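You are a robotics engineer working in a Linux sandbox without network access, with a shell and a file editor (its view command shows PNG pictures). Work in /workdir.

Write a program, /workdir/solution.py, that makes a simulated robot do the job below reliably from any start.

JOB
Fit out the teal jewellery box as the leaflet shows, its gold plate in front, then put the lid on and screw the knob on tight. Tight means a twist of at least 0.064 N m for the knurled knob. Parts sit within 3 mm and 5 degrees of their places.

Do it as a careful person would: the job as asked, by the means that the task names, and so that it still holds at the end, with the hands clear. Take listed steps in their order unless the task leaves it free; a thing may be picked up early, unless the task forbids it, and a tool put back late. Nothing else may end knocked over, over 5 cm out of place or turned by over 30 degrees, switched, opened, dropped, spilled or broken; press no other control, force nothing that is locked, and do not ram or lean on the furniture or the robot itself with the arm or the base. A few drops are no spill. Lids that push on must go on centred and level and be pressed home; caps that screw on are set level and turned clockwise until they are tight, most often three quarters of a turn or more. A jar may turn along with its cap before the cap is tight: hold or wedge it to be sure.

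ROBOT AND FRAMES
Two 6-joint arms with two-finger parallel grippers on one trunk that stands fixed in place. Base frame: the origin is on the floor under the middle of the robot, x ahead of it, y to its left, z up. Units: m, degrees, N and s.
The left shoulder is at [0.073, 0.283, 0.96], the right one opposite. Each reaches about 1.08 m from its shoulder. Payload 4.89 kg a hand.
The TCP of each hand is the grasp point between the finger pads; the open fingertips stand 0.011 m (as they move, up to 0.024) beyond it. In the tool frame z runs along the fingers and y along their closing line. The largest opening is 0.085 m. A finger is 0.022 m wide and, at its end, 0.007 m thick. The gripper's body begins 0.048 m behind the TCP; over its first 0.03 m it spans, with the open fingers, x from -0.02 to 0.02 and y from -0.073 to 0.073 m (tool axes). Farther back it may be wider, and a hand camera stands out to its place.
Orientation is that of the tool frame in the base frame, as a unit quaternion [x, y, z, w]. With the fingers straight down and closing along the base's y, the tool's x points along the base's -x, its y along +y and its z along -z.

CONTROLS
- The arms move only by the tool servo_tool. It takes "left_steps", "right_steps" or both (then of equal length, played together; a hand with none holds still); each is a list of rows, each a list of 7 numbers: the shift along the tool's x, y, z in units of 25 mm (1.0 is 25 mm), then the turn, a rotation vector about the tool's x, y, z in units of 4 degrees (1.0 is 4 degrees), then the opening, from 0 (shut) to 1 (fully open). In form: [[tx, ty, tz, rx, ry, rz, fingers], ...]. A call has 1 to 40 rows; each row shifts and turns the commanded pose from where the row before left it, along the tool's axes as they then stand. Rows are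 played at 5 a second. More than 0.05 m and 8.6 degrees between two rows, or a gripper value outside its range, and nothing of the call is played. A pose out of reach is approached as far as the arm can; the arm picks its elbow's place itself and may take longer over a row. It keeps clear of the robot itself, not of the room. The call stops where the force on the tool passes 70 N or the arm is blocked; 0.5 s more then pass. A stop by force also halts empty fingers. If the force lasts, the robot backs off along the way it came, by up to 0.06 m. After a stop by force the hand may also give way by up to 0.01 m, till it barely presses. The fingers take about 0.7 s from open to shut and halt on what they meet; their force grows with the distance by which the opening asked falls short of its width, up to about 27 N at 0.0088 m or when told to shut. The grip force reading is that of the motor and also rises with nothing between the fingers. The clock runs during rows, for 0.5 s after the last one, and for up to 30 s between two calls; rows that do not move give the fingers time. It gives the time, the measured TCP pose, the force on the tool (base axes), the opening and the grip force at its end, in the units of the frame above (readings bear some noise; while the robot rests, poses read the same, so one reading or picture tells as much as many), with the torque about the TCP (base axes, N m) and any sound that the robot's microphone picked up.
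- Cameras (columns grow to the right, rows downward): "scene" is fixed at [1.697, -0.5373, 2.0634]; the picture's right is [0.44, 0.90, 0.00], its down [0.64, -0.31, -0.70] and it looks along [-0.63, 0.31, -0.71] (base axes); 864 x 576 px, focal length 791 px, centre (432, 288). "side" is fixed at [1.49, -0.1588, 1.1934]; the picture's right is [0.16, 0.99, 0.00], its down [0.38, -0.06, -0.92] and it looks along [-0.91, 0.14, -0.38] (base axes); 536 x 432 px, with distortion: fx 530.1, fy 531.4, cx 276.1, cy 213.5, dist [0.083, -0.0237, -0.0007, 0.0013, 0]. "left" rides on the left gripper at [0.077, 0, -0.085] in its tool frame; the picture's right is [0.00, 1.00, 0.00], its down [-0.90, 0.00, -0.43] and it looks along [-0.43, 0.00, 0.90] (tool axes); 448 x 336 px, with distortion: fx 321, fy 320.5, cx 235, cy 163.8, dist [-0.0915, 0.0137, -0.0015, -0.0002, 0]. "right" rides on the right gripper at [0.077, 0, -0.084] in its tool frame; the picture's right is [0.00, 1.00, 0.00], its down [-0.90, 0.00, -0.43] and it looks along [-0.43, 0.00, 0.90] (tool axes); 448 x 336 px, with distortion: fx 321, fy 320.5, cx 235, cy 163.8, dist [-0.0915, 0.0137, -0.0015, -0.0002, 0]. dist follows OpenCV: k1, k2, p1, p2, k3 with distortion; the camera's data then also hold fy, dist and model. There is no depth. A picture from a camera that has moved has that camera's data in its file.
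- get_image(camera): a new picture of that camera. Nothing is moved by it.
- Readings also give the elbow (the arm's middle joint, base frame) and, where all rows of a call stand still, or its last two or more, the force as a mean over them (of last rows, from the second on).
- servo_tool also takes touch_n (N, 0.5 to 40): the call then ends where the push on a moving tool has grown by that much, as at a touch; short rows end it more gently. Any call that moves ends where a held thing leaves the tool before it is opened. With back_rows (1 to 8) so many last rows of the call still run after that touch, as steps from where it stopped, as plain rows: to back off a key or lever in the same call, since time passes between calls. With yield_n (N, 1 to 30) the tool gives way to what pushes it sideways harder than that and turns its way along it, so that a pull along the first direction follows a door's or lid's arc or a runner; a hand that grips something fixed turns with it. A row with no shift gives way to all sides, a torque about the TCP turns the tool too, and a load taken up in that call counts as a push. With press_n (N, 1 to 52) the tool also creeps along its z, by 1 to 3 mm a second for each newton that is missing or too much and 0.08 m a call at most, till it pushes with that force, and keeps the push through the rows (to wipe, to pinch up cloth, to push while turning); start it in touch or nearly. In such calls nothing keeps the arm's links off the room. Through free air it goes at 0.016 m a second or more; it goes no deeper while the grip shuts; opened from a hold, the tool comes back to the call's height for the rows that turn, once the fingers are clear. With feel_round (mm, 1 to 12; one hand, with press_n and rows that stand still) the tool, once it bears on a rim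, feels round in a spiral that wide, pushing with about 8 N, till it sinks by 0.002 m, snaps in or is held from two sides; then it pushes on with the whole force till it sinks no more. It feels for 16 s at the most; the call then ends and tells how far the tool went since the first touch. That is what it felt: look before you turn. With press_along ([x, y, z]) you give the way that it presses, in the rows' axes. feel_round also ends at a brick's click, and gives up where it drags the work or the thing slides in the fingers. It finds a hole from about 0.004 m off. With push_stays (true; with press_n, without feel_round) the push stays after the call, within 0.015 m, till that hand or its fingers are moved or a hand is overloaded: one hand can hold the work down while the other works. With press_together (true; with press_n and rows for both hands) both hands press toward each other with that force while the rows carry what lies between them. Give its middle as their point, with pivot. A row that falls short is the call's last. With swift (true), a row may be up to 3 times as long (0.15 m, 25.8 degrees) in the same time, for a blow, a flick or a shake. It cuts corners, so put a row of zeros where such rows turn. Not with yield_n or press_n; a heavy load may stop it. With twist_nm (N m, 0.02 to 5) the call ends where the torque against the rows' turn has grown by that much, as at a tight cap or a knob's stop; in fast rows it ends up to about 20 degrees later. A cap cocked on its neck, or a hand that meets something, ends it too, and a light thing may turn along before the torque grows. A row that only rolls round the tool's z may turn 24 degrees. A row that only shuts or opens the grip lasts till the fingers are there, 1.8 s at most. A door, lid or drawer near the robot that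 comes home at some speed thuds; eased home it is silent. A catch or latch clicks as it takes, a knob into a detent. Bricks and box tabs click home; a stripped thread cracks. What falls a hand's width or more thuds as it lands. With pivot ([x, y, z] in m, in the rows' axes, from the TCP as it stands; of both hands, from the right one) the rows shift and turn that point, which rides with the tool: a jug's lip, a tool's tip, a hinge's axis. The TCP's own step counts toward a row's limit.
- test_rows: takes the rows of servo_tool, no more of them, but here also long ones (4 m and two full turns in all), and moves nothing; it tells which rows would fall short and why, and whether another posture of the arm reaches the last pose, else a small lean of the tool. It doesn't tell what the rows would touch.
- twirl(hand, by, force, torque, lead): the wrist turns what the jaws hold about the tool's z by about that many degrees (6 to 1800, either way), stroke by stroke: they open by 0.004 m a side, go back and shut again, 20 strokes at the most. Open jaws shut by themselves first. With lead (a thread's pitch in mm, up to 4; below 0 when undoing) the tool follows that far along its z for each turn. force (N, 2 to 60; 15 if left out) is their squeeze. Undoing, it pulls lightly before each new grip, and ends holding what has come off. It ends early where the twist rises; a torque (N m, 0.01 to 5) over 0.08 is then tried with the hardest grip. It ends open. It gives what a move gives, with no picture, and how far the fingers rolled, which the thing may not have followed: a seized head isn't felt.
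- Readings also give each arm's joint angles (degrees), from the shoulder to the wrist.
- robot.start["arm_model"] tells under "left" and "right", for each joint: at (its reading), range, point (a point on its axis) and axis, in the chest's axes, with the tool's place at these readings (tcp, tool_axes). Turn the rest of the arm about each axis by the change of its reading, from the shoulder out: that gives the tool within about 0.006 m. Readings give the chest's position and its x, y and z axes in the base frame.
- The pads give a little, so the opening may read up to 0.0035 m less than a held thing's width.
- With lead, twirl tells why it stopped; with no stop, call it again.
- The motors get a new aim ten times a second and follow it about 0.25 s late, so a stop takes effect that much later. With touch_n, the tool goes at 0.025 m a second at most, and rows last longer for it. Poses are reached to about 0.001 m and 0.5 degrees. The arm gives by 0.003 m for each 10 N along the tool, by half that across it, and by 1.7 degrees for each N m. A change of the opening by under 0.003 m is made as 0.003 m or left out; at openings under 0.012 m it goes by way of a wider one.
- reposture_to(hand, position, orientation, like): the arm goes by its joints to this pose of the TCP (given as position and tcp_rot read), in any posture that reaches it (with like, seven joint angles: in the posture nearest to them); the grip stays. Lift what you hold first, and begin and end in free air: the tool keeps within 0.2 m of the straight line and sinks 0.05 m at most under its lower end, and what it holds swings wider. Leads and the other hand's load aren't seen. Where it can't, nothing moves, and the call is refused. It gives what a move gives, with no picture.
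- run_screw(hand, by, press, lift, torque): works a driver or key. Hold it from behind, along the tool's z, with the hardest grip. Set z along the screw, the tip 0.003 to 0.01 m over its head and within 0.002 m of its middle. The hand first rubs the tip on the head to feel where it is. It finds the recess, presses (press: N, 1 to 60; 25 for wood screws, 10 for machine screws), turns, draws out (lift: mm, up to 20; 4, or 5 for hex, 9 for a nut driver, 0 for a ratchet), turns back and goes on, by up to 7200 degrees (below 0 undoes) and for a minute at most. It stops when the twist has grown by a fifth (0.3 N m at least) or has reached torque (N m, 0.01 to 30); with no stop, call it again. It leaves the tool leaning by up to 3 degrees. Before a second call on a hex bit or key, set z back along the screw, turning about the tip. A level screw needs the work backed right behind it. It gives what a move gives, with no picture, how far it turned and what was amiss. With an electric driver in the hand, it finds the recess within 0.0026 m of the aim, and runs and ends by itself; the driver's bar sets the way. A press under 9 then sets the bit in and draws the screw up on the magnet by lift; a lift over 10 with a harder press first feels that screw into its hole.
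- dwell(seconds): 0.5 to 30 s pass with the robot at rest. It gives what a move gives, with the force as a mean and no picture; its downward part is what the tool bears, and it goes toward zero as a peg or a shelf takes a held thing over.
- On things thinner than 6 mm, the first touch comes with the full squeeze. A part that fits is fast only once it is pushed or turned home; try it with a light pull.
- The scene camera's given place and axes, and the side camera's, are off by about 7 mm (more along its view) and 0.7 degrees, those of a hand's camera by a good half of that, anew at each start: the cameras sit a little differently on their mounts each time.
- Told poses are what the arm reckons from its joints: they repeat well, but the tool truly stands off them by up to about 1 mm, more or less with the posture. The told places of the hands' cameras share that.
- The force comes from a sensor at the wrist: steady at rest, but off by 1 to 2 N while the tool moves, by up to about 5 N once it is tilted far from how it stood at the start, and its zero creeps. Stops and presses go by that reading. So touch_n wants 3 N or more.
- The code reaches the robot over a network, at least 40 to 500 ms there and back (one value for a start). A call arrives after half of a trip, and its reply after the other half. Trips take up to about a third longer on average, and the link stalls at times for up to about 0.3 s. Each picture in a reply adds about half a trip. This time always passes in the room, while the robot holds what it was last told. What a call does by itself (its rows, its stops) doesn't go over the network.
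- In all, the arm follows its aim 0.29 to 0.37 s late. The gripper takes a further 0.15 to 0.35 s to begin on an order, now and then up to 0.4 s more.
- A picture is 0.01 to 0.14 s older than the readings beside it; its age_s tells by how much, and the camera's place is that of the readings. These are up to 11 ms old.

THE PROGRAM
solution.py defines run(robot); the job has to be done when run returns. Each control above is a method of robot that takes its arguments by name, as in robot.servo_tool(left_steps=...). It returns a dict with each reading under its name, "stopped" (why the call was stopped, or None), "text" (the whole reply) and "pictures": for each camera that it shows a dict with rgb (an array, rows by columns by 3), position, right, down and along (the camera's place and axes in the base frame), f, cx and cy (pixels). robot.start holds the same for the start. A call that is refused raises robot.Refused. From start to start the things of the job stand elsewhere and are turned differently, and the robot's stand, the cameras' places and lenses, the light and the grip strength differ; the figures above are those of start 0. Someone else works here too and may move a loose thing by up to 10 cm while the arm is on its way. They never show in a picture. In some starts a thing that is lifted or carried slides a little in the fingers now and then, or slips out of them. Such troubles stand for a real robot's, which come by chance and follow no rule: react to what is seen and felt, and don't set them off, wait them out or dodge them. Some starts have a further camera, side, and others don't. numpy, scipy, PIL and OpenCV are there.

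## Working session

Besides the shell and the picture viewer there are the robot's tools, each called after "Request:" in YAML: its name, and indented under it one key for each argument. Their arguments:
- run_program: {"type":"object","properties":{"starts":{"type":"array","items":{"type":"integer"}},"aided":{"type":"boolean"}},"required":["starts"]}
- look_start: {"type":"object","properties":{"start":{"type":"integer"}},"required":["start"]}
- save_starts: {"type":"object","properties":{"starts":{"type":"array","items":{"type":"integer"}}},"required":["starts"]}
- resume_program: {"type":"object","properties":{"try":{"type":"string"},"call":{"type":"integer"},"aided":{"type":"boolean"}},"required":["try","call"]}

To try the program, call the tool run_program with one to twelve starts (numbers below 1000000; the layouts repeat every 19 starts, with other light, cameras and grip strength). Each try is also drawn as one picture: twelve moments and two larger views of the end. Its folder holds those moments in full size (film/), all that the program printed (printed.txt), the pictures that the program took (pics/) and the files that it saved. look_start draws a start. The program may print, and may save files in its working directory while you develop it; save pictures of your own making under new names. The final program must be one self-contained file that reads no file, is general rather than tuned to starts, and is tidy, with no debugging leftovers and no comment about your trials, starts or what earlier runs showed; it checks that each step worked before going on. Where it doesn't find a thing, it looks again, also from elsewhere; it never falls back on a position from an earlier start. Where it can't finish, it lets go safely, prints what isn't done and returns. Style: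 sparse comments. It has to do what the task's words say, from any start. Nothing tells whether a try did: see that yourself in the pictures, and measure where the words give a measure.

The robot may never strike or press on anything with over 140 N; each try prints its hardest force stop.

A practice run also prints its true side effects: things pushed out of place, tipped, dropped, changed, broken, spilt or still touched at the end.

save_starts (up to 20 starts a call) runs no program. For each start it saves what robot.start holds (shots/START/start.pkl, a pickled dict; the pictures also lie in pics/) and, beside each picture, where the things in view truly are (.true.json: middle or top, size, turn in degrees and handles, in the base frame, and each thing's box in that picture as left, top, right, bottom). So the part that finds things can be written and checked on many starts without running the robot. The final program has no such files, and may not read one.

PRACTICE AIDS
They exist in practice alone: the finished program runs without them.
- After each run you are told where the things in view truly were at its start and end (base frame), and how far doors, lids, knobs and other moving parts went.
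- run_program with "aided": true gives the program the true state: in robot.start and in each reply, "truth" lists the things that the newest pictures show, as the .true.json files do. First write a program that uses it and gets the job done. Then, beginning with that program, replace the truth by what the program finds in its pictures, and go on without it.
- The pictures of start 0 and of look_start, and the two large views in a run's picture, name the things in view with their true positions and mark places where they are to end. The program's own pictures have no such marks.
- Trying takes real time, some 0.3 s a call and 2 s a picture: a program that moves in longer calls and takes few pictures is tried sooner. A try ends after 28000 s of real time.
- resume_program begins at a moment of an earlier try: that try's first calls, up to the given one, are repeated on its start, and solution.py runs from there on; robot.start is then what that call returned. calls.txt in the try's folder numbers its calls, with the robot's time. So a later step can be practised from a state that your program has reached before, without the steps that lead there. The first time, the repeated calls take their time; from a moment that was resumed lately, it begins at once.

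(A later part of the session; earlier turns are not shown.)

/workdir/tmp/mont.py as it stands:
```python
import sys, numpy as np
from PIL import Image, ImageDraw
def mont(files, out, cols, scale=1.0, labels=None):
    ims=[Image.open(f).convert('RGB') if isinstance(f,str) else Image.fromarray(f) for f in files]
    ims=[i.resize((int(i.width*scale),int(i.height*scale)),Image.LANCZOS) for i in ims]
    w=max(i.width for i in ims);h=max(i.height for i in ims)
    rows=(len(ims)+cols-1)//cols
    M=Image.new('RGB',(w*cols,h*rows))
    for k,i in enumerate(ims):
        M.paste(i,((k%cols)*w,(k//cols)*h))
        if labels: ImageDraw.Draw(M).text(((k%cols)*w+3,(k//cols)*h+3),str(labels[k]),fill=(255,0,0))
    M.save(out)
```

View /workdir/tmp/m0.png

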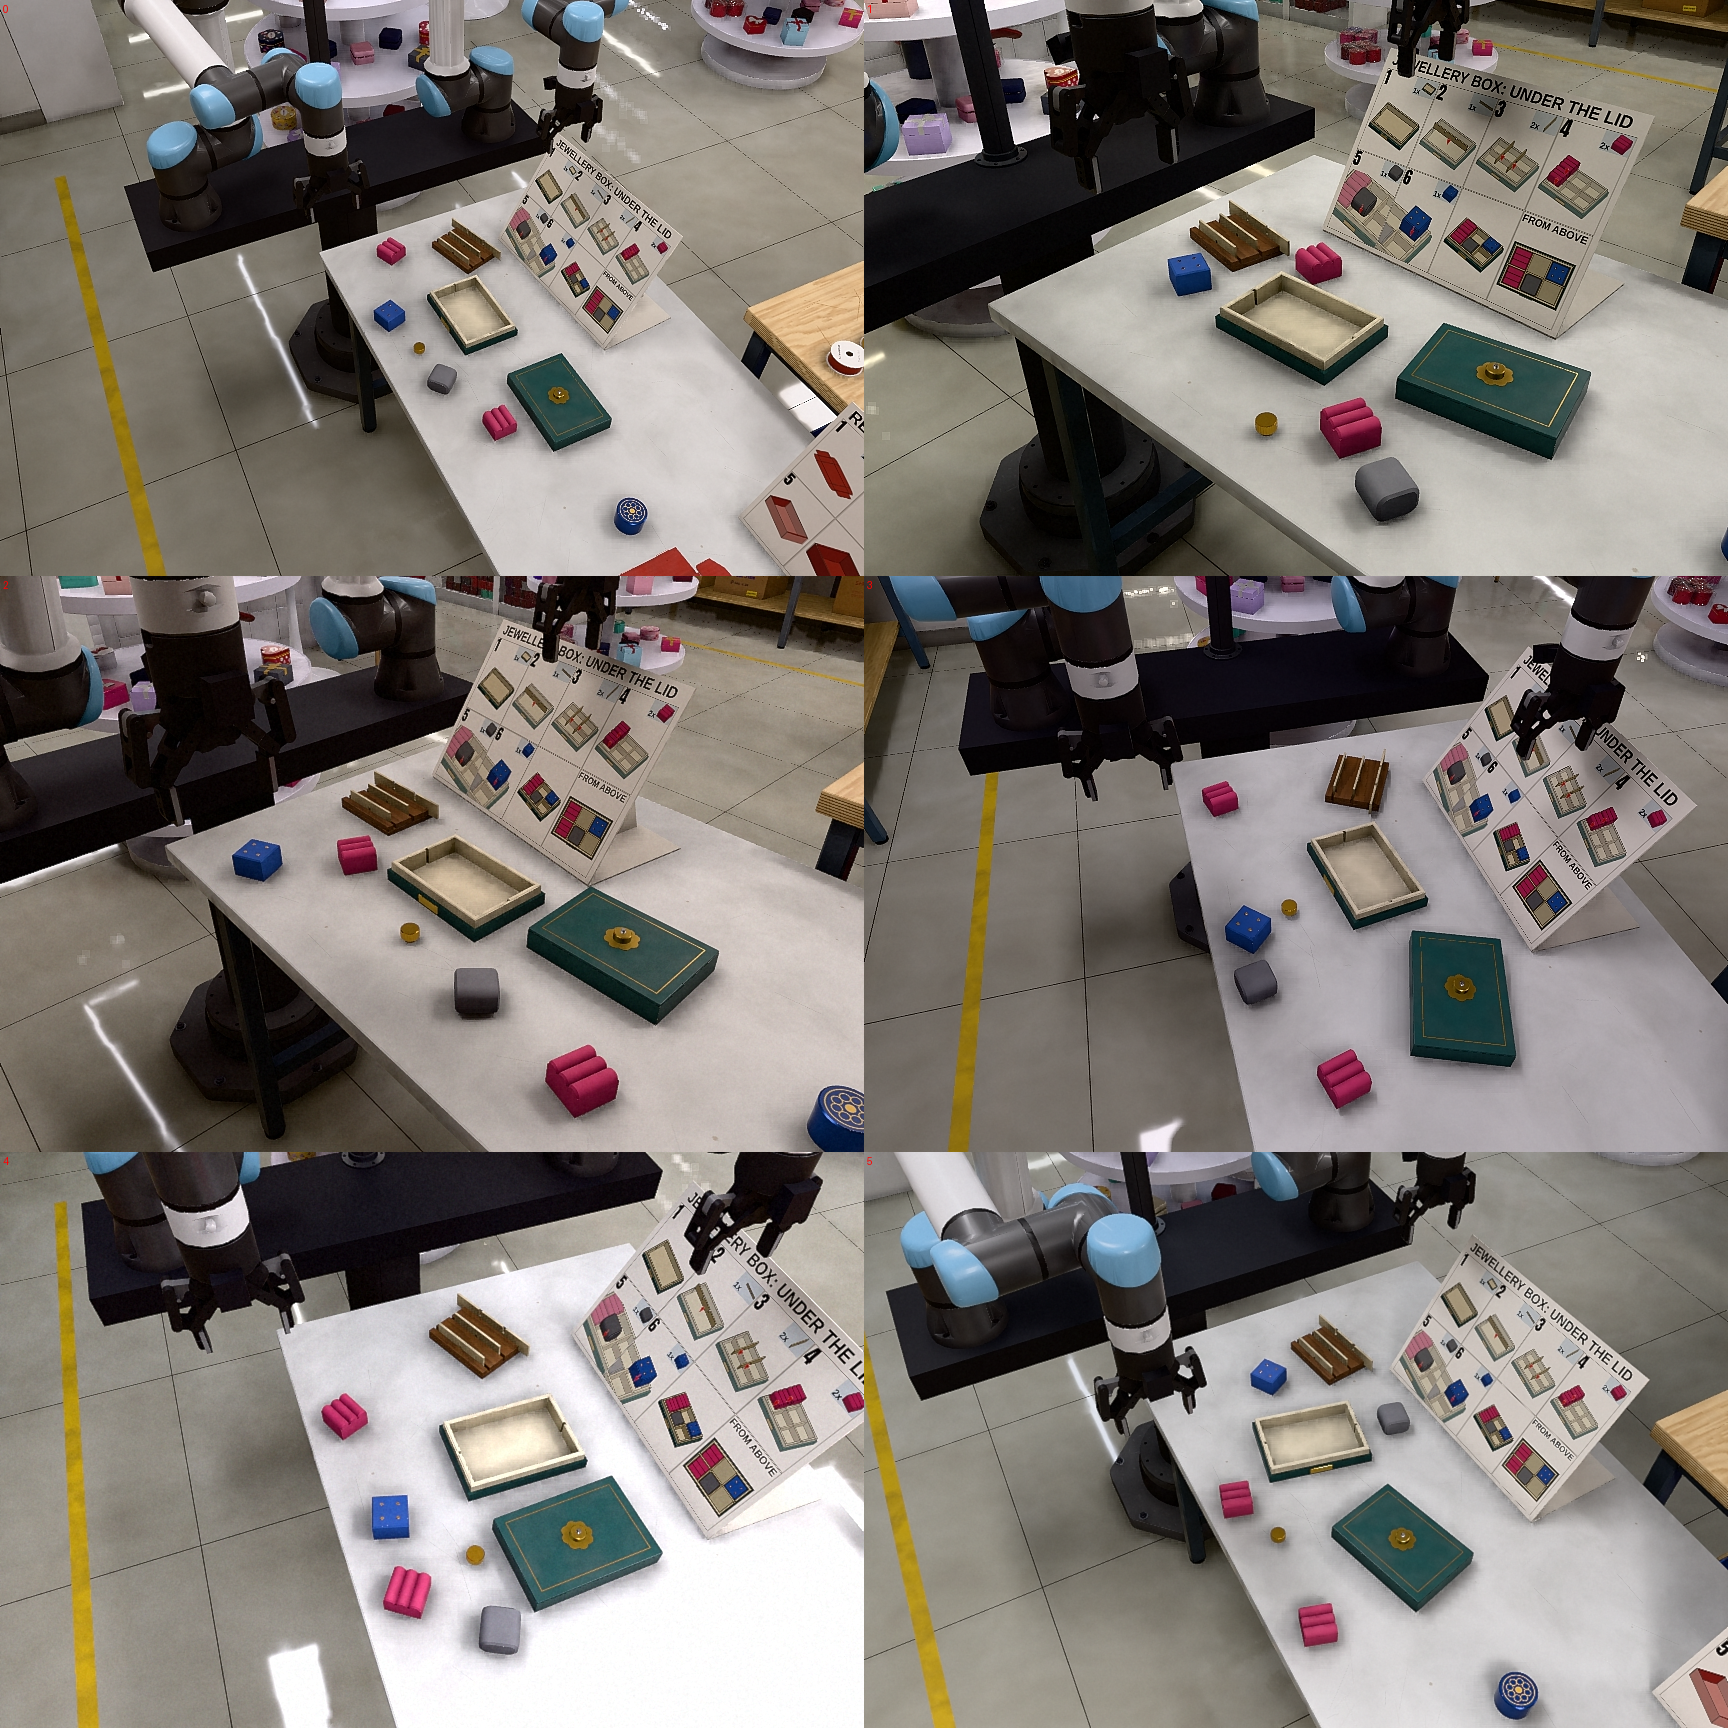

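View /workdir/tmp/m1.png

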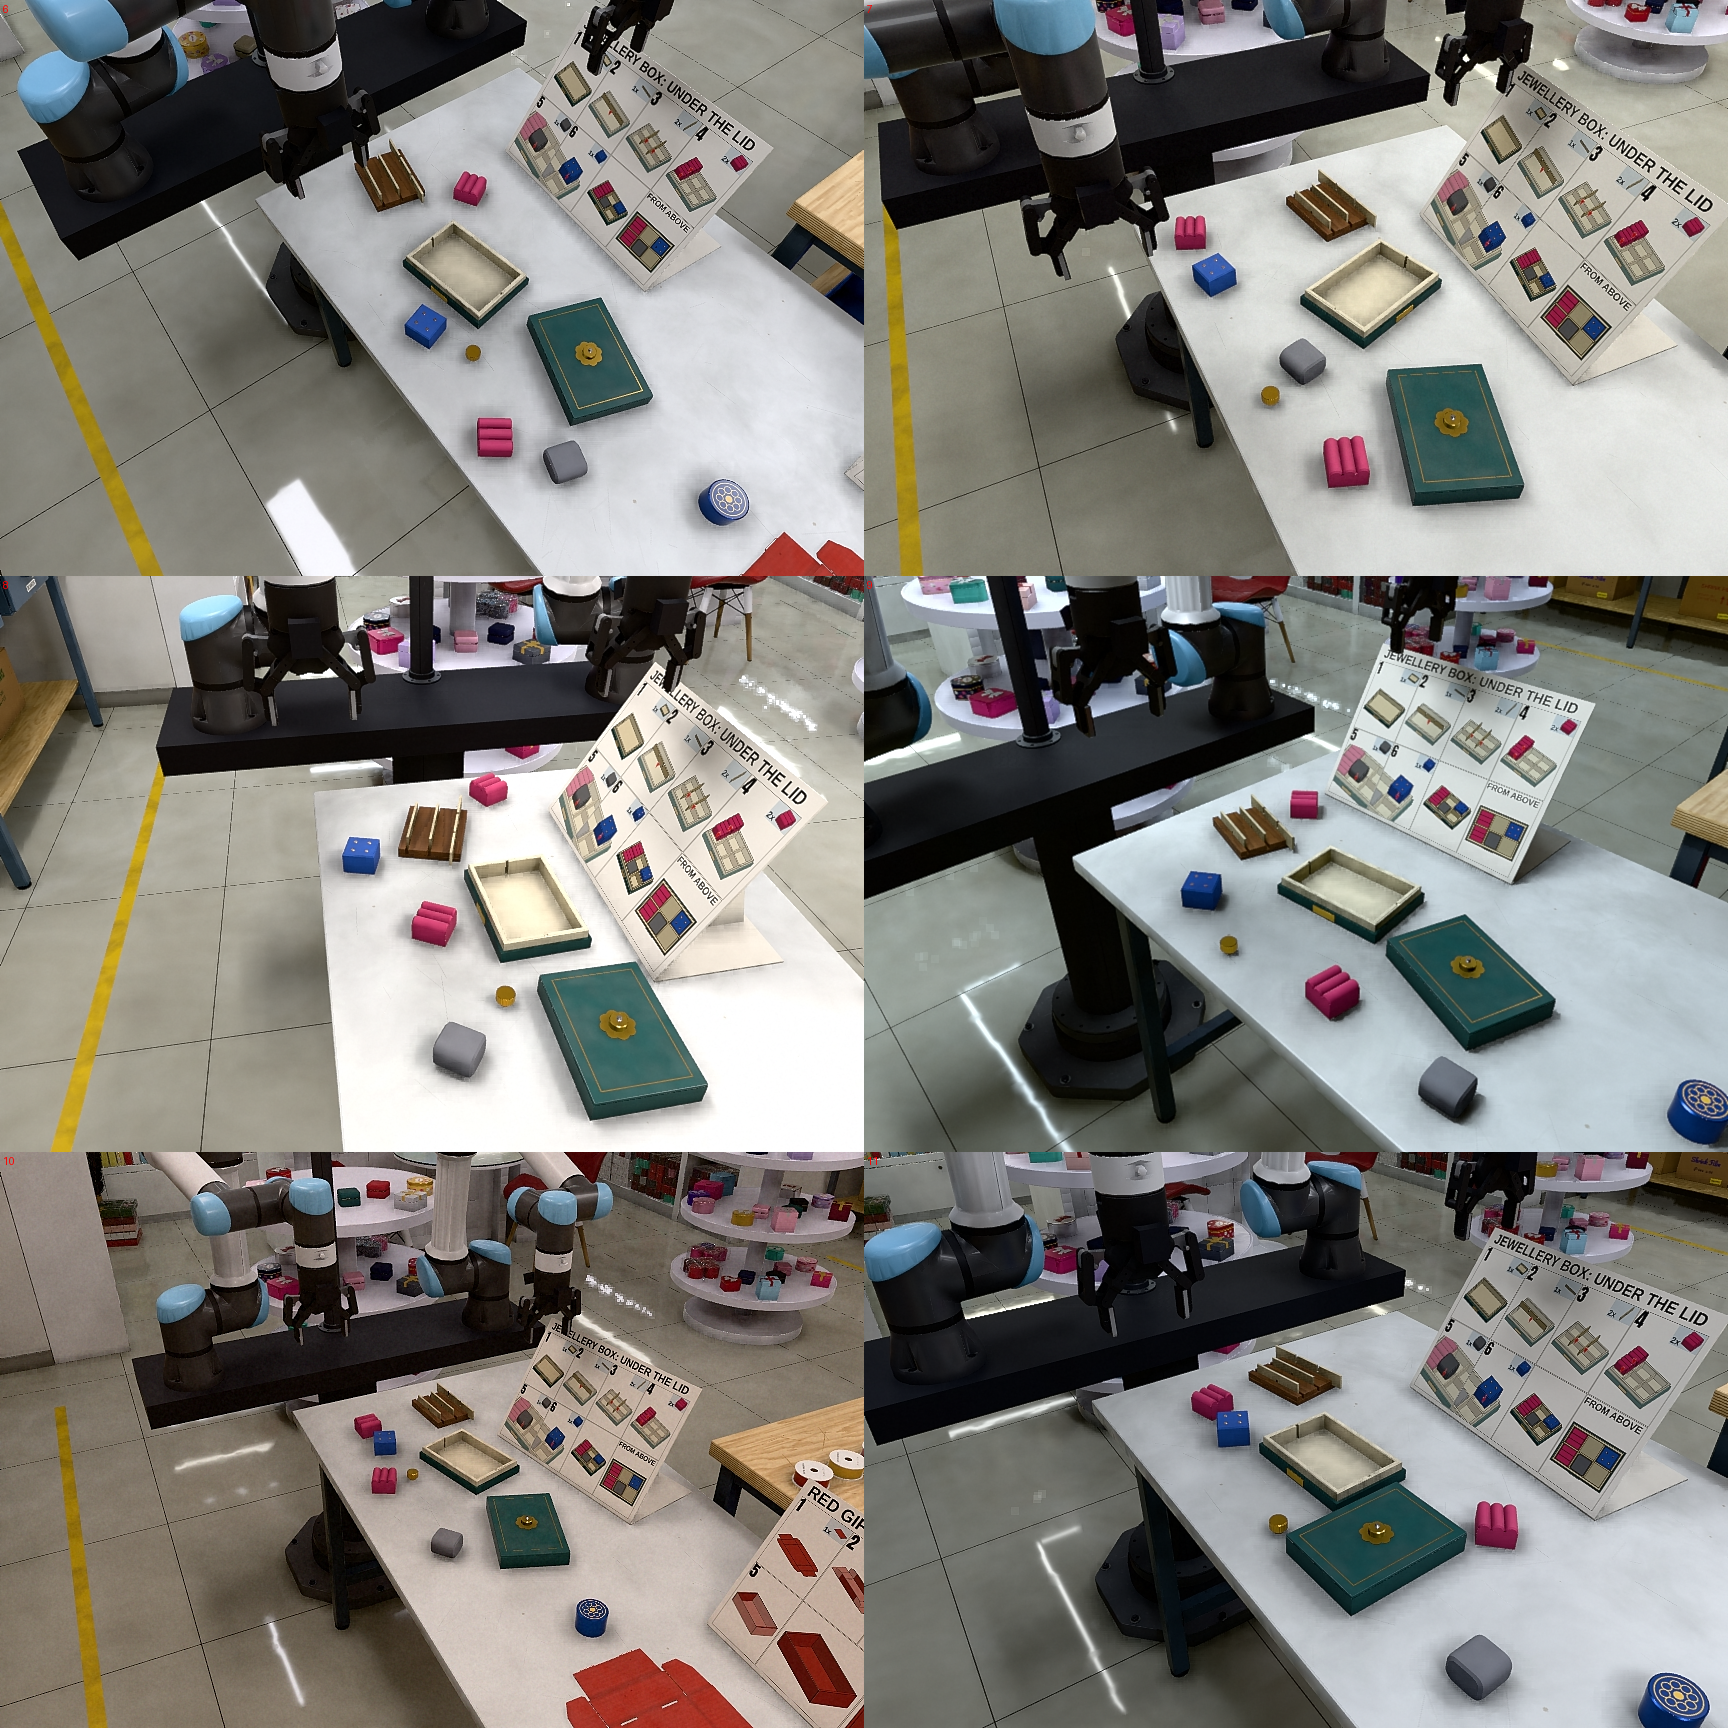

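View /workdir/tmp/m2.png

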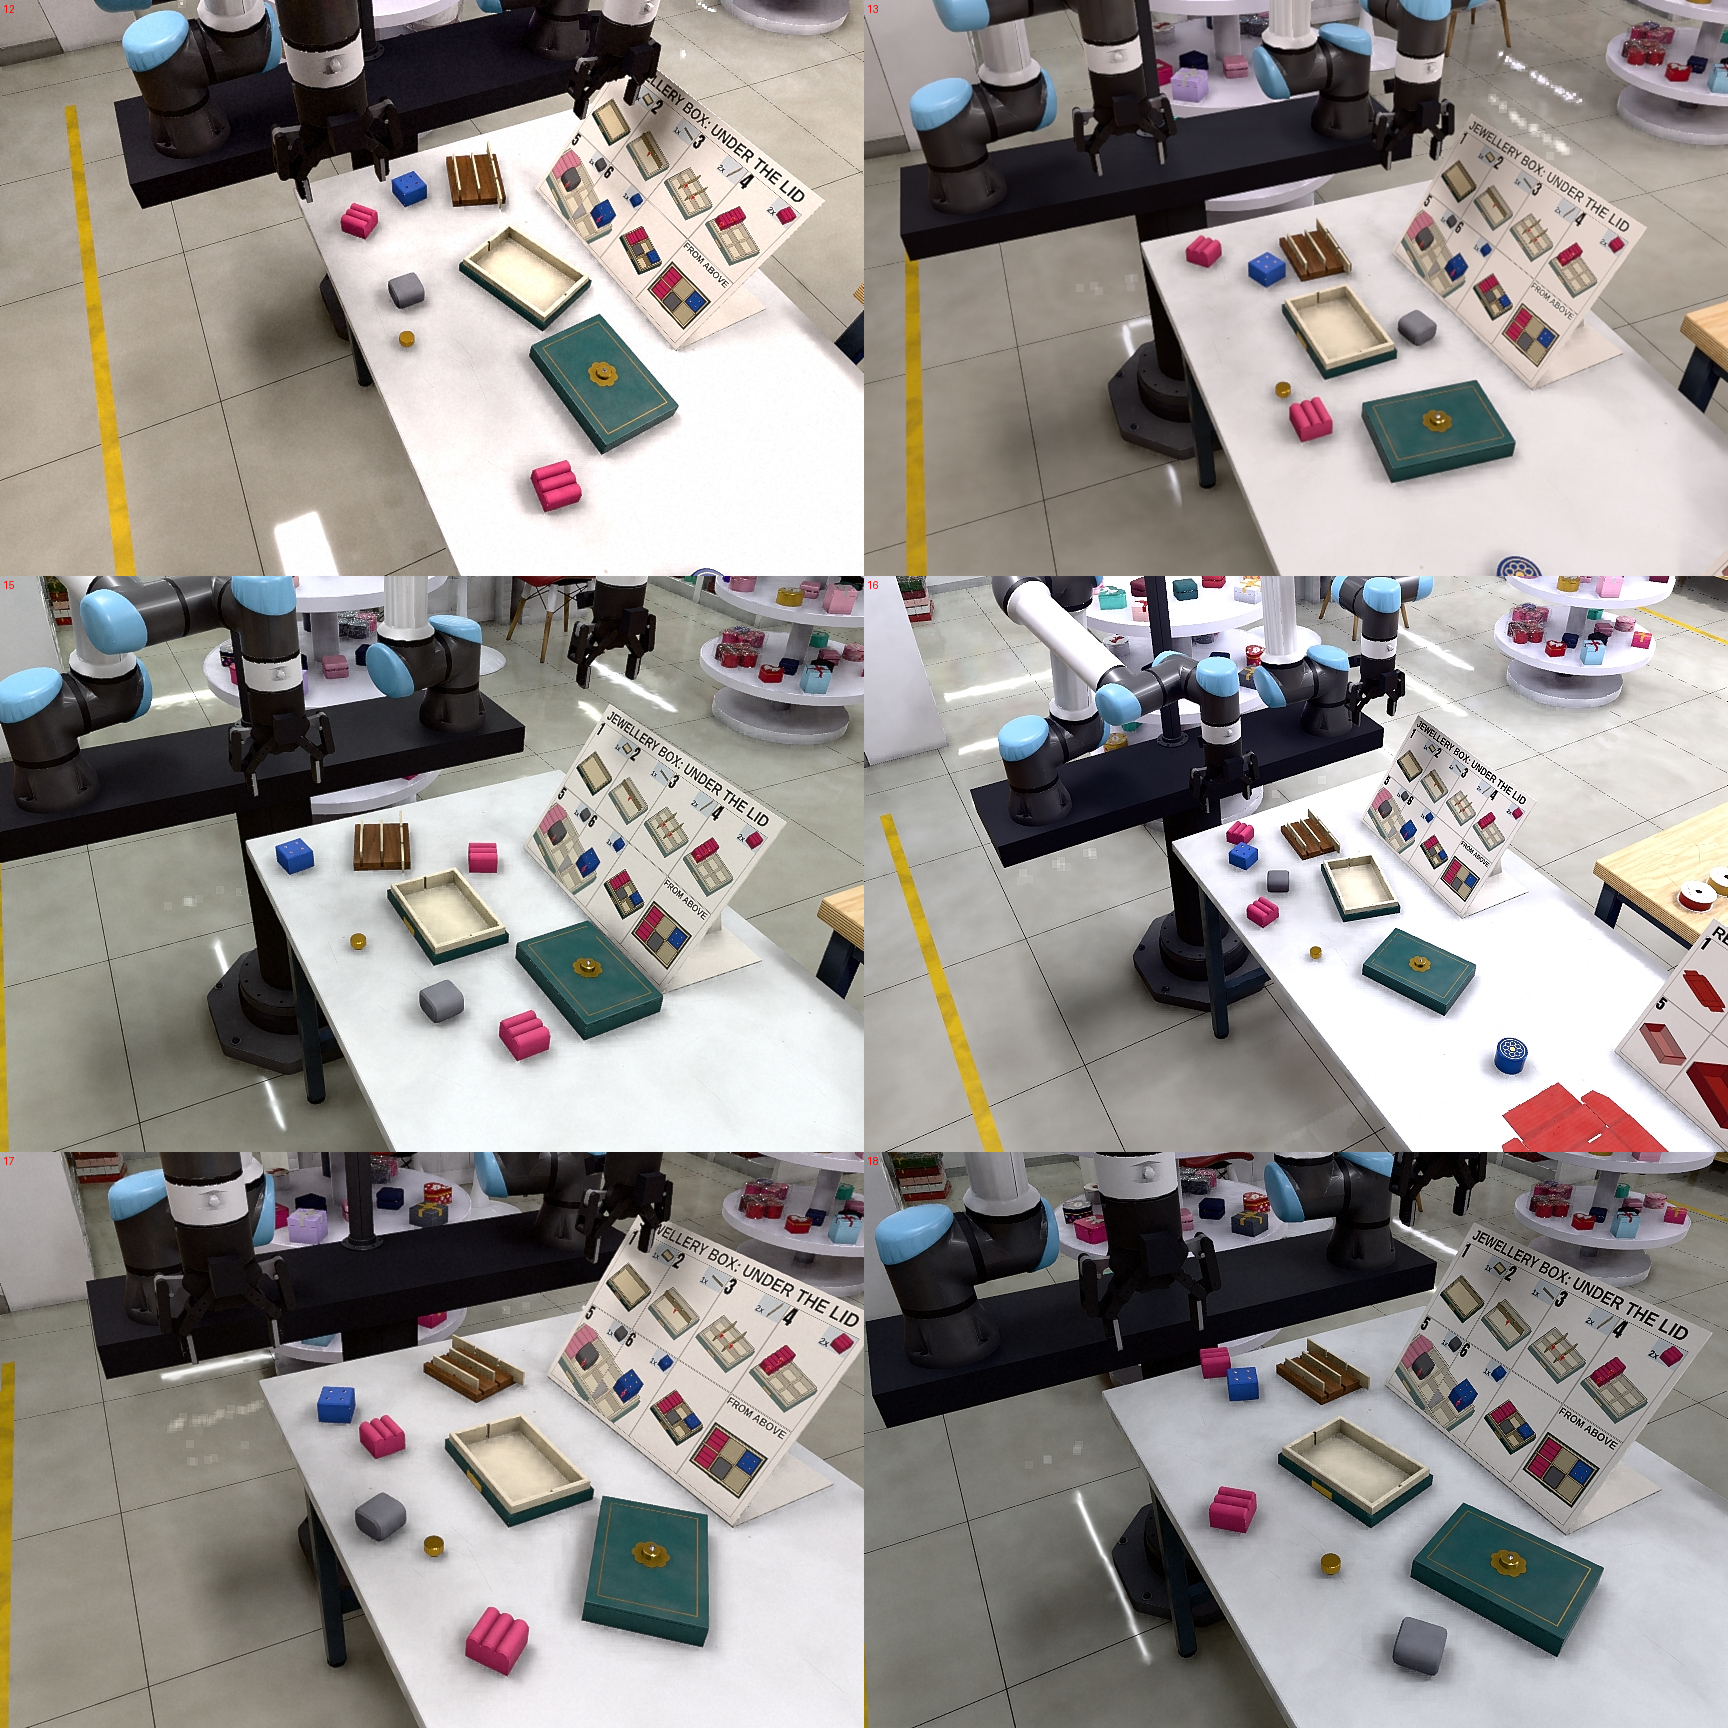

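```bash
cd /workdir; python3 - <<'E'
from PIL import Image
im=Image.open('shots/1/pics/000_scene.png').crop((450,50,800,350)).resize((1400,1200),Image.LANCZOS); im.save('tmp/a.png')
import sys; sys.path.insert(0,'tmp')
from mont import mont
import os
S=[s for s in range(19) if s!=14]
mont([f'shots/{s}/pics/000_right.png' for s in S[:12]],'tmp/b.png',4,1.0,S)
print([ (s,os.path.exists(f'shots/{s}/pics/000_side.png')) for s in S])
E
cat shots/0/pics/000_right.true.json; echo; cat shots/0/pics/000_right.json
```

```text
[(0, True), (1, True), (2, True), (3, True), (4, True), (5, True), (6, True), (7, True), (8, True), (9, True), (10, True), (11, True), (12, True), (13, True), (15, True), (16, True), (17, True), (18, True)]
{"time_s": 0.0, "things": [{"name": "teal jewellery box", "centre": [0.633, 0.068, 0.756], "size": [0.187, 0.131, 0.032], "yaw": 1.0, "tilt": 0, "foot_top_z": [0.74, 0.772], "box": [358, 87, 476, 218]}, {"name": "long divider", "centre": [0.421, 0.19, 0.761], "size": [0.17, 0.004, 0.026], "yaw": 16.0, "tilt": 0, "foot_top_z": [0.748, 0.774]}, {"name": "short divider", "centre": [0.441, 0.119, 0.761], "size": [0.106, 0.004, 0.026], "yaw": 16.0, "tilt": 0, "foot_top_z": [0.748, 0.774]}, {"name": "short divider", "centre": [0.431, 0.155, 0.761], "size": [0.106, 0.004, 0.026], "yaw": 16.0, "tilt": 0, "foot_top_z": [0.748, 0.774]}, {"name": "ring pad", "centre": [0.369, -0.014, 0.758], "size": [0.05, 0.05, 0.037], "yaw": 22.0, "tilt": 0, "foot_top_z": [0.74, 0.777]}, {"name": "ring pad", "centre": [0.923, -0.021, 0.758], "size": [0.05, 0.05, 0.037], "yaw": -179.0, "tilt": 0, "foot_top_z": [0.74, 0.777], "box": [311, 289, 346, 324]}, {"name": "watch pillow", "centre": [0.776, -0.076, 0.758], "size": [0.05, 0.05, 0.037], "yaw": 130.0, "tilt": 1, "foot_top_z": [0.739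, 0.777], "box": [285, 221, 329, 264]}, {"name": "earring pad", "centre": [0.563, -0.103, 0.758], "size": [0.05, 0.05, 0.037], "yaw": -163.0, "tilt": 0, "foot_top_z": [0.74, 0.777], "box": [276, 82, 327, 138]}, {"name": "teal box lid", "centre": [0.926, 0.112, 0.763], "size": [0.187, 0.131, 0.047], "yaw": 0.0, "tilt": 0, "foot_top_z": [0.74, 0.787], "box": [352, 257, 454, 345]}, {"name": "knurled knob", "centre": [0.673, -0.081, 0.749], "size": [0.025, 0.025, 0.018], "yaw": 37.0, "tilt": 0, "foot_top_z": [0.74, 0.758], "box": [299, 174, 318, 193]}, {"name": "leaflet", "centre": [0.631, 0.36, 0.873], "size": [0.42, 0.193, 0.265], "yaw": 4.0, "tilt": 0, "foot_top_z": [0.74, 1.005]}, {"name": "divider rack", "centre": [0.431, 0.155, 0.749], "size": [0.13, 0.102, 0.018], "yaw": 16.0, "tilt": 0, "foot_top_z": [0.74, 0.758], "box": [467, -12, 475, 67]}]}
{"position": [0.4508, -0.1913, 1.1581], "right": [-0.0006, 1.0, -0.0003], "down": [0.903, 0.0006, 0.4296], "along": [0.4296, -0.0, -0.903], "f": 321.0, "cx": 235.0, "cy": 163.8, "fy": 320.5, "dist": [-0.0915, 0.0137, -0.0015, -0.0002, 0], "model": "radial", "age_s": 0.09}
```

View /workdir/tmp/a.png

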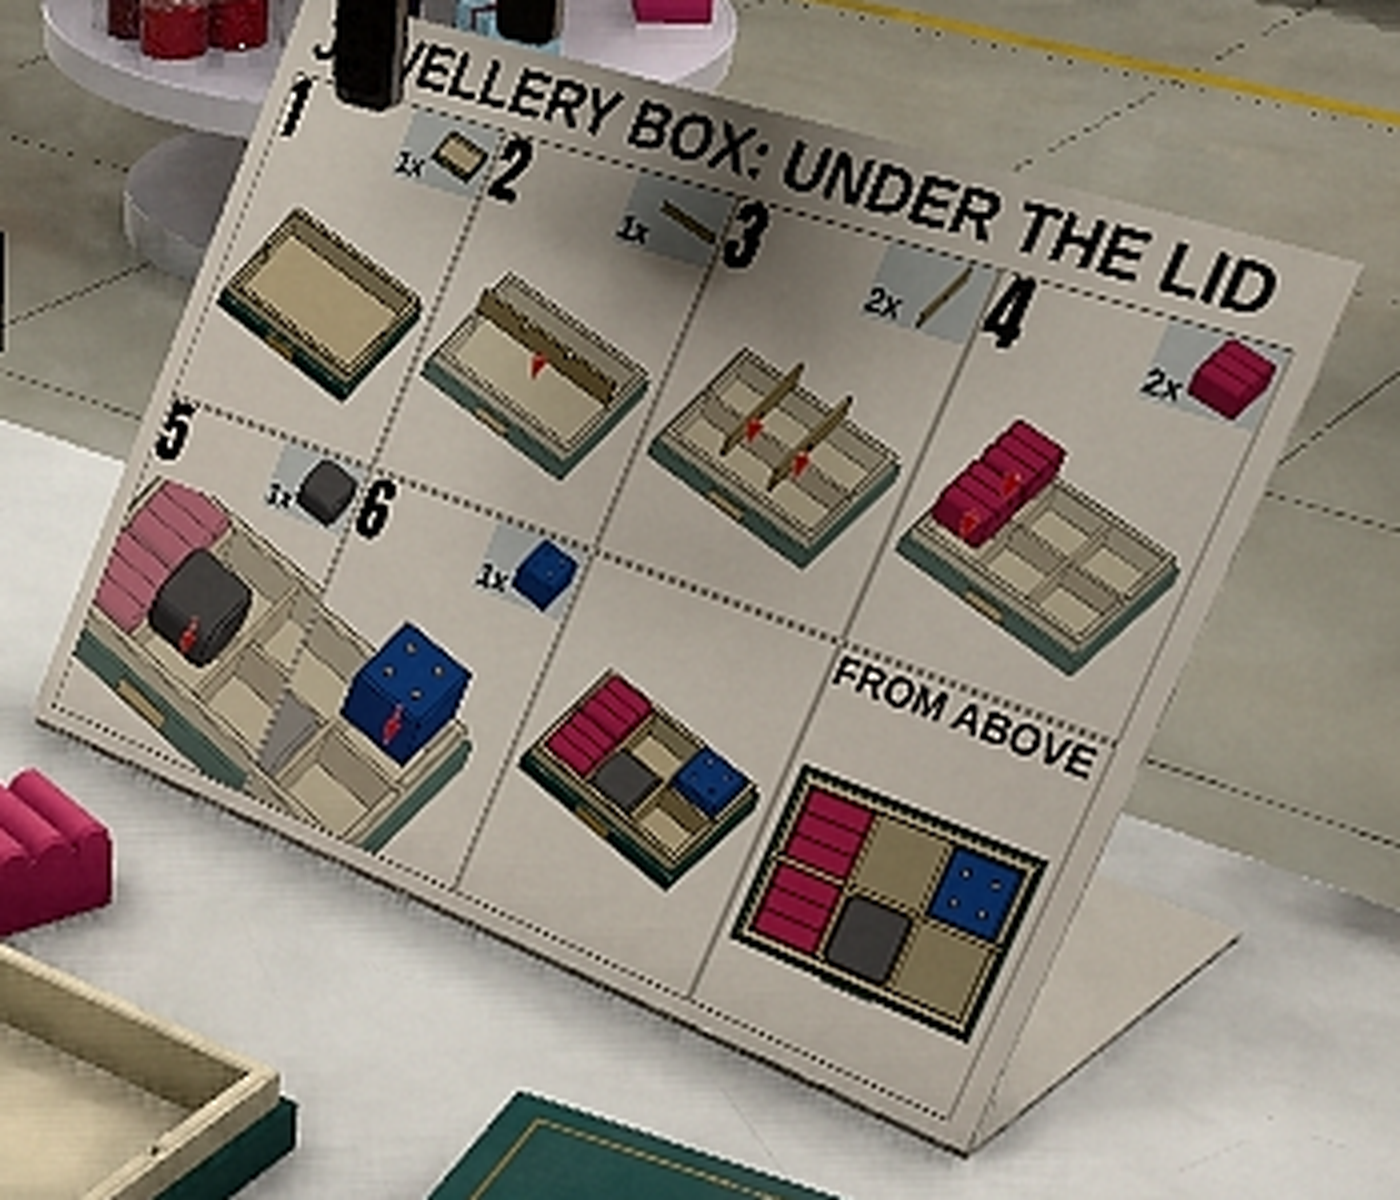

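View /workdir/tmp/b.png

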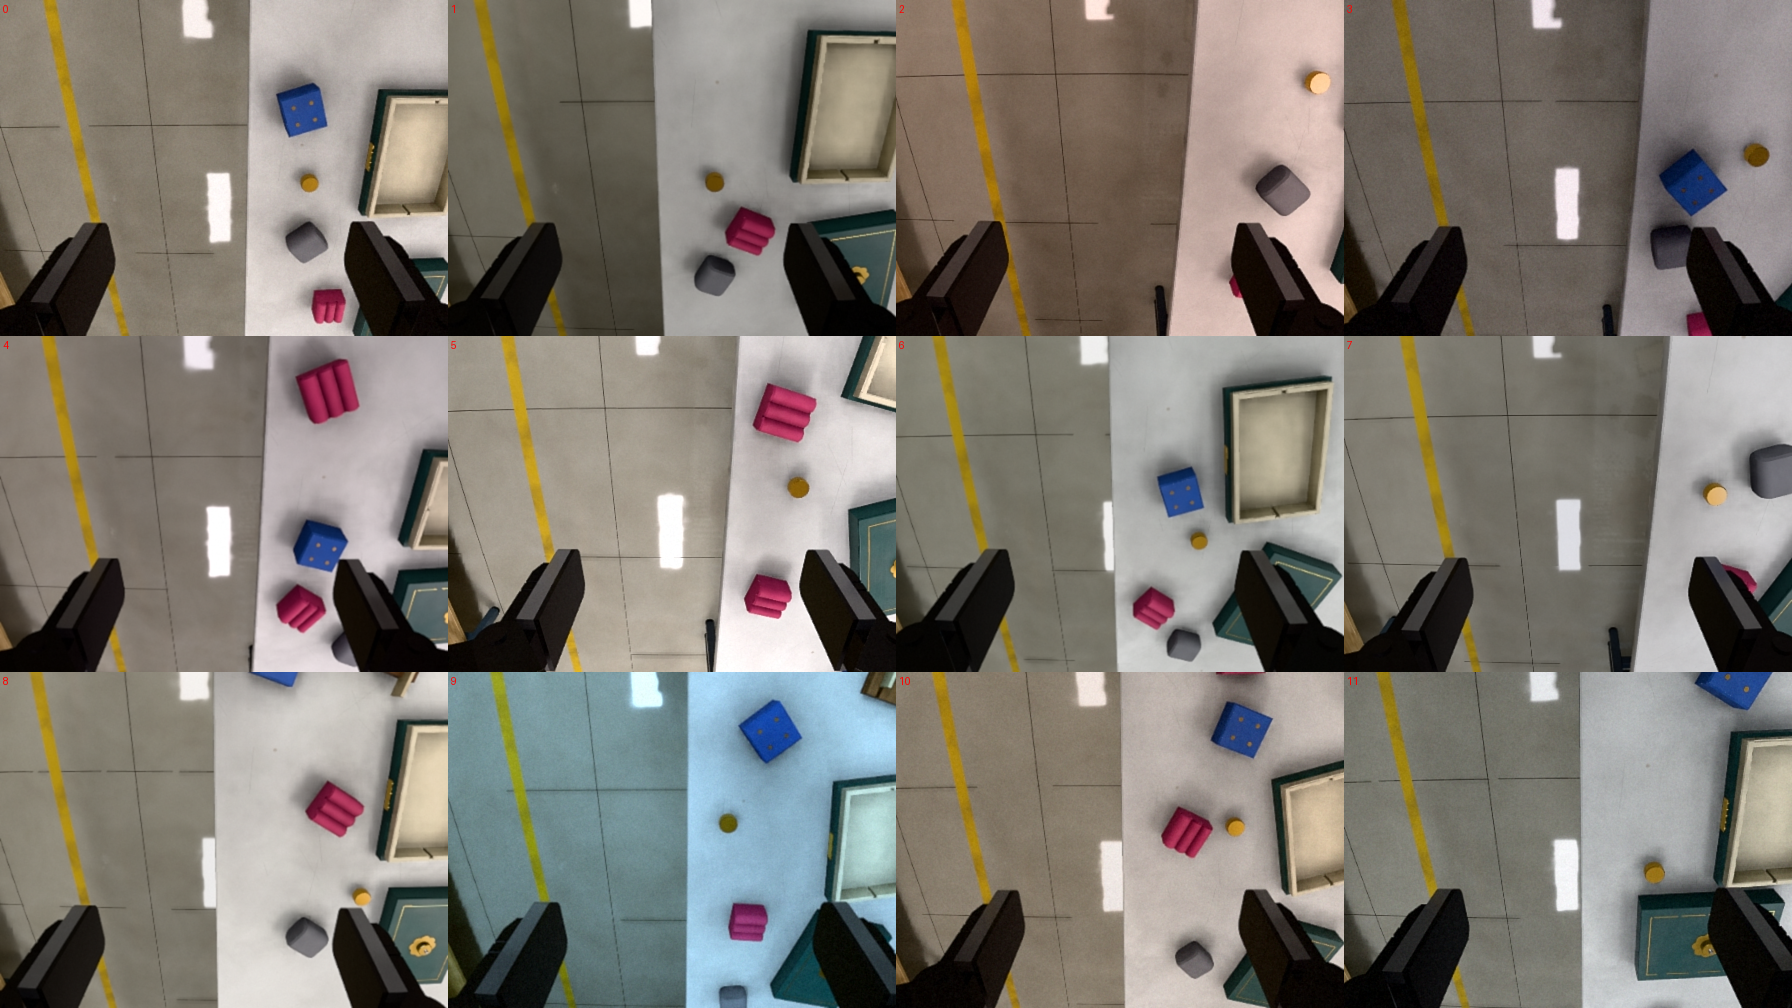

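```bash
cd /workdir; cat > tmp/base.py <<'E'
import numpy as np, pickle, json
from scipy.spatial.transform import Rotation as Rot
def Rz(a): return Rot.from_euler('z',a,degrees=True).as_matrix()
def Ry(a): return Rot.from_euler('y',a,degrees=True).as_matrix()
def Rx(a): return Rot.from_euler('x',a,degrees=True).as_matrix()
DOWN=np.diag([-1.,1,-1])
CAMP=np.array([0.077,0,-0.084])
CAMR=np.array([[0,1,0],[-0.903,0,-0.4296],[-0.4296,0,0.903]]).T
class Arm:
    def __init__(s,robot,hand='right'):
        s.r=robot;s.h=hand;s.last=robot.start;s.open=min(1,robot.start[hand+'_grip_width']/0.085)
        s.log=[]
    @property
    def p(s): return np.array(s.last[s.h+'_position'])
    @property
    def R(s): return Rot.from_quat(s.last[s.h+'_tcp_rot']).as_matrix()
    def rows(s,p,R,step=0.04,ang=8,p0=None,R0=None):
        p0=s.p if p0 is None else p0;R0=s.R if R0 is None else R0
        rv=Rot.from_matrix(R0.T@R).as_rotvec()
        n=int(max(1,np.ceil(np.linalg.norm(p-p0)/step),np.ceil(np.degrees(np.linalg.norm(rv))/ang)))
        out=[]
        for i in range(n):
            Ri=R0@Rot.from_rotvec(rv*i/n).as_matrix()
            out.append([*(Ri.T@(p-p0)/n/0.025),*(np.degrees(rv)/n/4),s.open])
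        return [[float(x) for x in r] for r in out]
    def servo(s,rows,**k):
        for i in range(0,len(rows),40):
            s.last=s.r.servo_tool(**{s.h+'_steps':rows[i:i+40]},**k)
            if s.last['stopped']: print('STOP',s.last['stopped']);break
        return s.last
    def go(s,p,R=None,step=0.04,**k):
        p=np.array(p,float);R=s.R if R is None else R
        s.servo(s.rows(p,R,step)+[[0,0,0,0,0,0,s.open]],**k)
        print('go err mm',np.round((s.p-p)*1000,1),'deg',np.round(np.degrees(Rot.from_matrix(R.T@s.R).as_rotvec()),2),'t',s.last['time_s'],'F',s.last[s.h+'_ft_force'])
    def grip(s,w):
        s.open=float(np.clip(w/0.085,0,1));s.servo([[0,0,0,0,0,0,s.open]]*2)
        print('grip',s.last[s.h+'_grip_width'],s.last[s.h+'_grasp_force'])
    def pic(s,name,cam=None):
        r=s.r.get_image(camera=cam or s.h);s.last={**s.last,**r}
        s.log.append((name,r));pickle.dump(s.log,open('log.pkl','wb'))
        return r
    def aim(s,target,dist,yaw=0,tilt=0):
        R=Rz(yaw)@Ry(-tilt)@DOWN
        c=np.array(target)-R@CAMR[:,2]*dist
        return c-R@CAMP,R
E
cat tmp/base.py > solution.py; cat >> solution.py <<'E'
def run(robot):
    a=Arm(robot)
    T={}
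    for t in robot.start['truth']: T.setdefault(t['name'],[]).append(t)
    print(robot.start['truth'])
    c=lambda n,i=0: np.array(T[n][i]['centre'])
    def look(name,t,d,yaw=0,tilt=0):
        p,R=a.aim(t,d,yaw,tilt)
        print(name,p)
        if np.linalg.norm(p[:2]-a.p[:2])>0.1:
            h=max(p[2],a.p[2],0.88);a.go([*a.p[:2],h]);a.go([*p[:2],h],R)
        a.go(p,R);r=a.pic(name)
        return r
    b=c('teal jewellery box')
    r=look('box',b,0.25);print(r['text']);print(r.keys());print(a.last['pictures'].keys())
    print(robot.servo_tool(right_steps=[[0,0,0,0,0,0,1]])['text'])
    look('box2',b+[0.07,0,0],0.17)
    look('box3',b,0.22,90)
    k=c('divider rack')
    look('rack',k,0.2,16)
    look('rack2',k,0.18,106)
    look('rack3',k+[0,0.02,0.0],0.2,106,25)
    look('ring',c('ring pad'),0.17,0)
    look('ear',c('earring pad'),0.17,0)
    look('knob',c('knurled knob'),0.15,0)
    look('pillow',c('watch pillow'),0.17,40)
    look('pillow2',c('watch pillow'),0.2,40,25)
    look('lid',c('teal box lid')+[0,0,0.01],0.22,30,35)
    l=c('leaflet')
    a.go([0.65,-0.05,1.0],Rz(90)@DOWN)
    look('leaf',l+[0.1,-0.05,-0.02],0.25,94,40)
    look('leaf2',l+[-0.1,-0.05,-0.02],0.25,94,40)
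    look('leaf3',l+[0.15,-0.06,-0.06],0.18,94,30)
    print(robot.test_rows(right_steps=[[0,0,0,0,0,0,1],[0,0,20,0,0,0,1]])['text'])
E
```

```text
(no output)
```

Request:
run_program:
  starts: [0]
  aided: true

```text
start 0: the program ran to its end; ended at 72 s after 53 calls; force stops 0; side effects: none; picture: runs/002_start0/film.png
truly, at the start (base frame, m): teal jewellery box middle [0.633, 0.068, 0.756], turned 1.0 degrees; long divider middle [0.421, 0.19, 0.761], turned 16.0 degrees; short divider middle [0.441, 0.119, 0.761], turned 16.0 degrees; short divider middle [0.431, 0.155, 0.761], turned 16.0 degrees; ring pad middle [0.369, -0.014, 0.758], turned 22.0 degrees; ring pad middle [0.923, -0.021, 0.758], turned -179.0 degrees; watch pillow middle [0.776, -0.076, 0.758], turned 130.0 degrees; earring pad middle [0.563, -0.103, 0.758], turned -163.0 degrees; teal box lid middle [0.926, 0.112, 0.763], turned 0.0 degrees; knurled knob middle [0.673, -0.081, 0.749], turned 37.0 degrees; leaflet middle [0.631, 0.36, 0.873], turned 4.0 degrees; divider rack middle [0.431, 0.155, 0.749], turned 16.0 degrees
truly, at the end (base frame, m): teal jewellery box middle [0.633, 0.068, 0.756], turned 1.0 degrees; long divider middle [0.421, 0.19, 0.761], turned 16.0 degrees; short divider middle [0.441, 0.119, 0.761], turned 16.0 degrees; short divider middle [0.431, 0.155, 0.761], turned 16.0 degrees; ring pad middle [0.369, -0.014, 0.758], turned 22.0 degrees; ring pad middle [0.923, -0.021, 0.758], turned -179.0 degrees; watch pillow middle [0.776, -0.076, 0.758], turned 130.0 degrees; earring pad middle [0.563, -0.103, 0.758], turned -163.0 degrees; teal box lid middle [0.926, 0.112, 0.763], turned 0.0 degrees; knurled knob middle [0.673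, -0.081, 0.749], turned 37.0 degrees; leaflet middle [0.631, 0.36, 0.873], turned 4.0 degrees; divider rack middle [0.431, 0.155, 0.749], turned 16.0 degrees
4.2 F [-0.3, -0.1, 0.2]
rack3 [0.4444812  0.12798547 0.83277958]
go err mm [-0.5 -0.3  0.6] deg [ 0.36 -0.19 -0.25] t 26.4 F [-1.6, -0.1, 1.4]
ring [ 0.372968 -0.014     0.82751 ]
go err mm [ 0.8 -0.2 -0.3] deg [-0.45 -0.05  0.19] t 28.1 F [-2.0, -0.5, 1.4]
go err mm [ 0.3  0.9 -0.1] deg [-0.11 -0.23  0.  ] t 31.9 F [0.1, 0.3, -0.6]
go err mm [-0.5 -0.9 -0.2] deg [0. 0. 0.] t 33.3 F [0.0, -0.4, 0.0]
ear [ 0.566968 -0.103     0.82751 ]
go err mm [ 0.4  0.2 -0.1] deg [ 0.   -0.11  0.  ] t 35.0 F [-0.5, 0.0, 0.3]
go err mm [-0.8 -0.4 -0.3] deg [ 0.    0.   -0.11] t 37.2 F [0.5, -0.4, -0.1]
go err mm [-0.5  0.1 -0.2] deg [0.11 0.23 0.46] t 38.6 F [-0.6, -0.3, 0.0]
knob [ 0.68556 -0.081    0.80045]
go err mm [ 0.2  0.1 -0.2] deg [-0.12 -0.11 -0.  ] t 40.3 F [0.5, -0.1, -0.6]
go err mm [ 0.3  0.  -0.1] deg [ 0.    0.23 -0.11] t 42.1 F [0.5, -0.4, 0.3]
go err mm [ 0.2  0.5 -0. ] deg [ 0.    0.11 -0.11] t 43.5 F [0.0, -0.6, -0.2]
pillow [ 0.77903966 -0.07344942  0.82751   ]
go err mm [-0.8  0.3  0.4] deg [ 0.33 -0.24  0.01] t 45.9 F [0.1, -0.8, 0.4]
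pillow2 [ 0.73853339 -0.10743822  0.84177958]
go err mm [ 0.6 -0.3 -0.4] deg [-0.13  0.11  0.15] t 48.0 F [-1.7, -0.3, -1.6]
lid [0.85662161 0.07194437 0.8568795 ]
go err mm [-0.3 -0.1  0.4] deg [-0.04  0.11  0.01] t 49.6 F [-1.3, -0.6, -1.4]
go err mm [-0.5  0.5  0.4] deg [ 0.11  0.11 -0.29] t 51.8 F [-1.9, -0.9, -2.1]
go err mm [ 0.6 -0.   0.4] deg [-0.07 -0.34 -0.04] t 53.0 F [-1.7, -0.2, -2.4]
go err mm [-0.6  0.2  0.4] deg [-0.   -0.16  0.49] t 56.1 F [0.1, -0.9, -0.3]
leaf [0.73898034 0.19587578 0.94204606]
go err mm [ 0.   0.  -0.1] deg [0.   0.16 0.  ] t 57.3 F [0.1, -0.9, 0.0]
go err mm [-1.5  0.7 -0.3] deg [-0.34  0.2   0.07] t 59.7 F [-2.5, -0.4, 2.0]
go err mm [0.9 0.3 0.5] deg [-0.05 -0.33 -0.13] t 61.1 F [-2.5, 0.1, 1.7]
leaf2 [0.53898034 0.19587578 0.94204606]
go err mm [0.  0.1 0.1] deg [0. 0. 0.] t 62.7 F [-2.2, 0.1, 1.9]
go err mm [-0.4 -0.7 -0.6] deg [ 0.15  0.03 -0.02] t 64.8 F [-1.7, -0.5, 1.7]
go err mm [ 0.3  0.5 -0.2] deg [-0.06  0.03 -0.12] t 66.1 F [-1.9, -0.9, 1.7]
leaf3 [0.78375915 0.2605423  0.88085364]
go err mm [0.1 0.  0. ] deg [0. 0. 0.] t 67.6 F [-1.8, -0.7, 2.0]
go err mm [-12.9  -4.3  -0.8] deg [ 0.29 -0.75 -0.2 ] t 70.0 F [-2.6, -1.0, 1.6]
go err mm [-5.9 -2.4 19.8] deg [ 0.16 -0.25  0.01] t 71.2 F [-1.4, -0.7, 0.8]
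right hand would fall short: row 2 (row 2: joint 3 at its end (1 is at the shoulder); short by 0.48 m and 0.0 degrees; no clear posture reaches the last pose from here)
```

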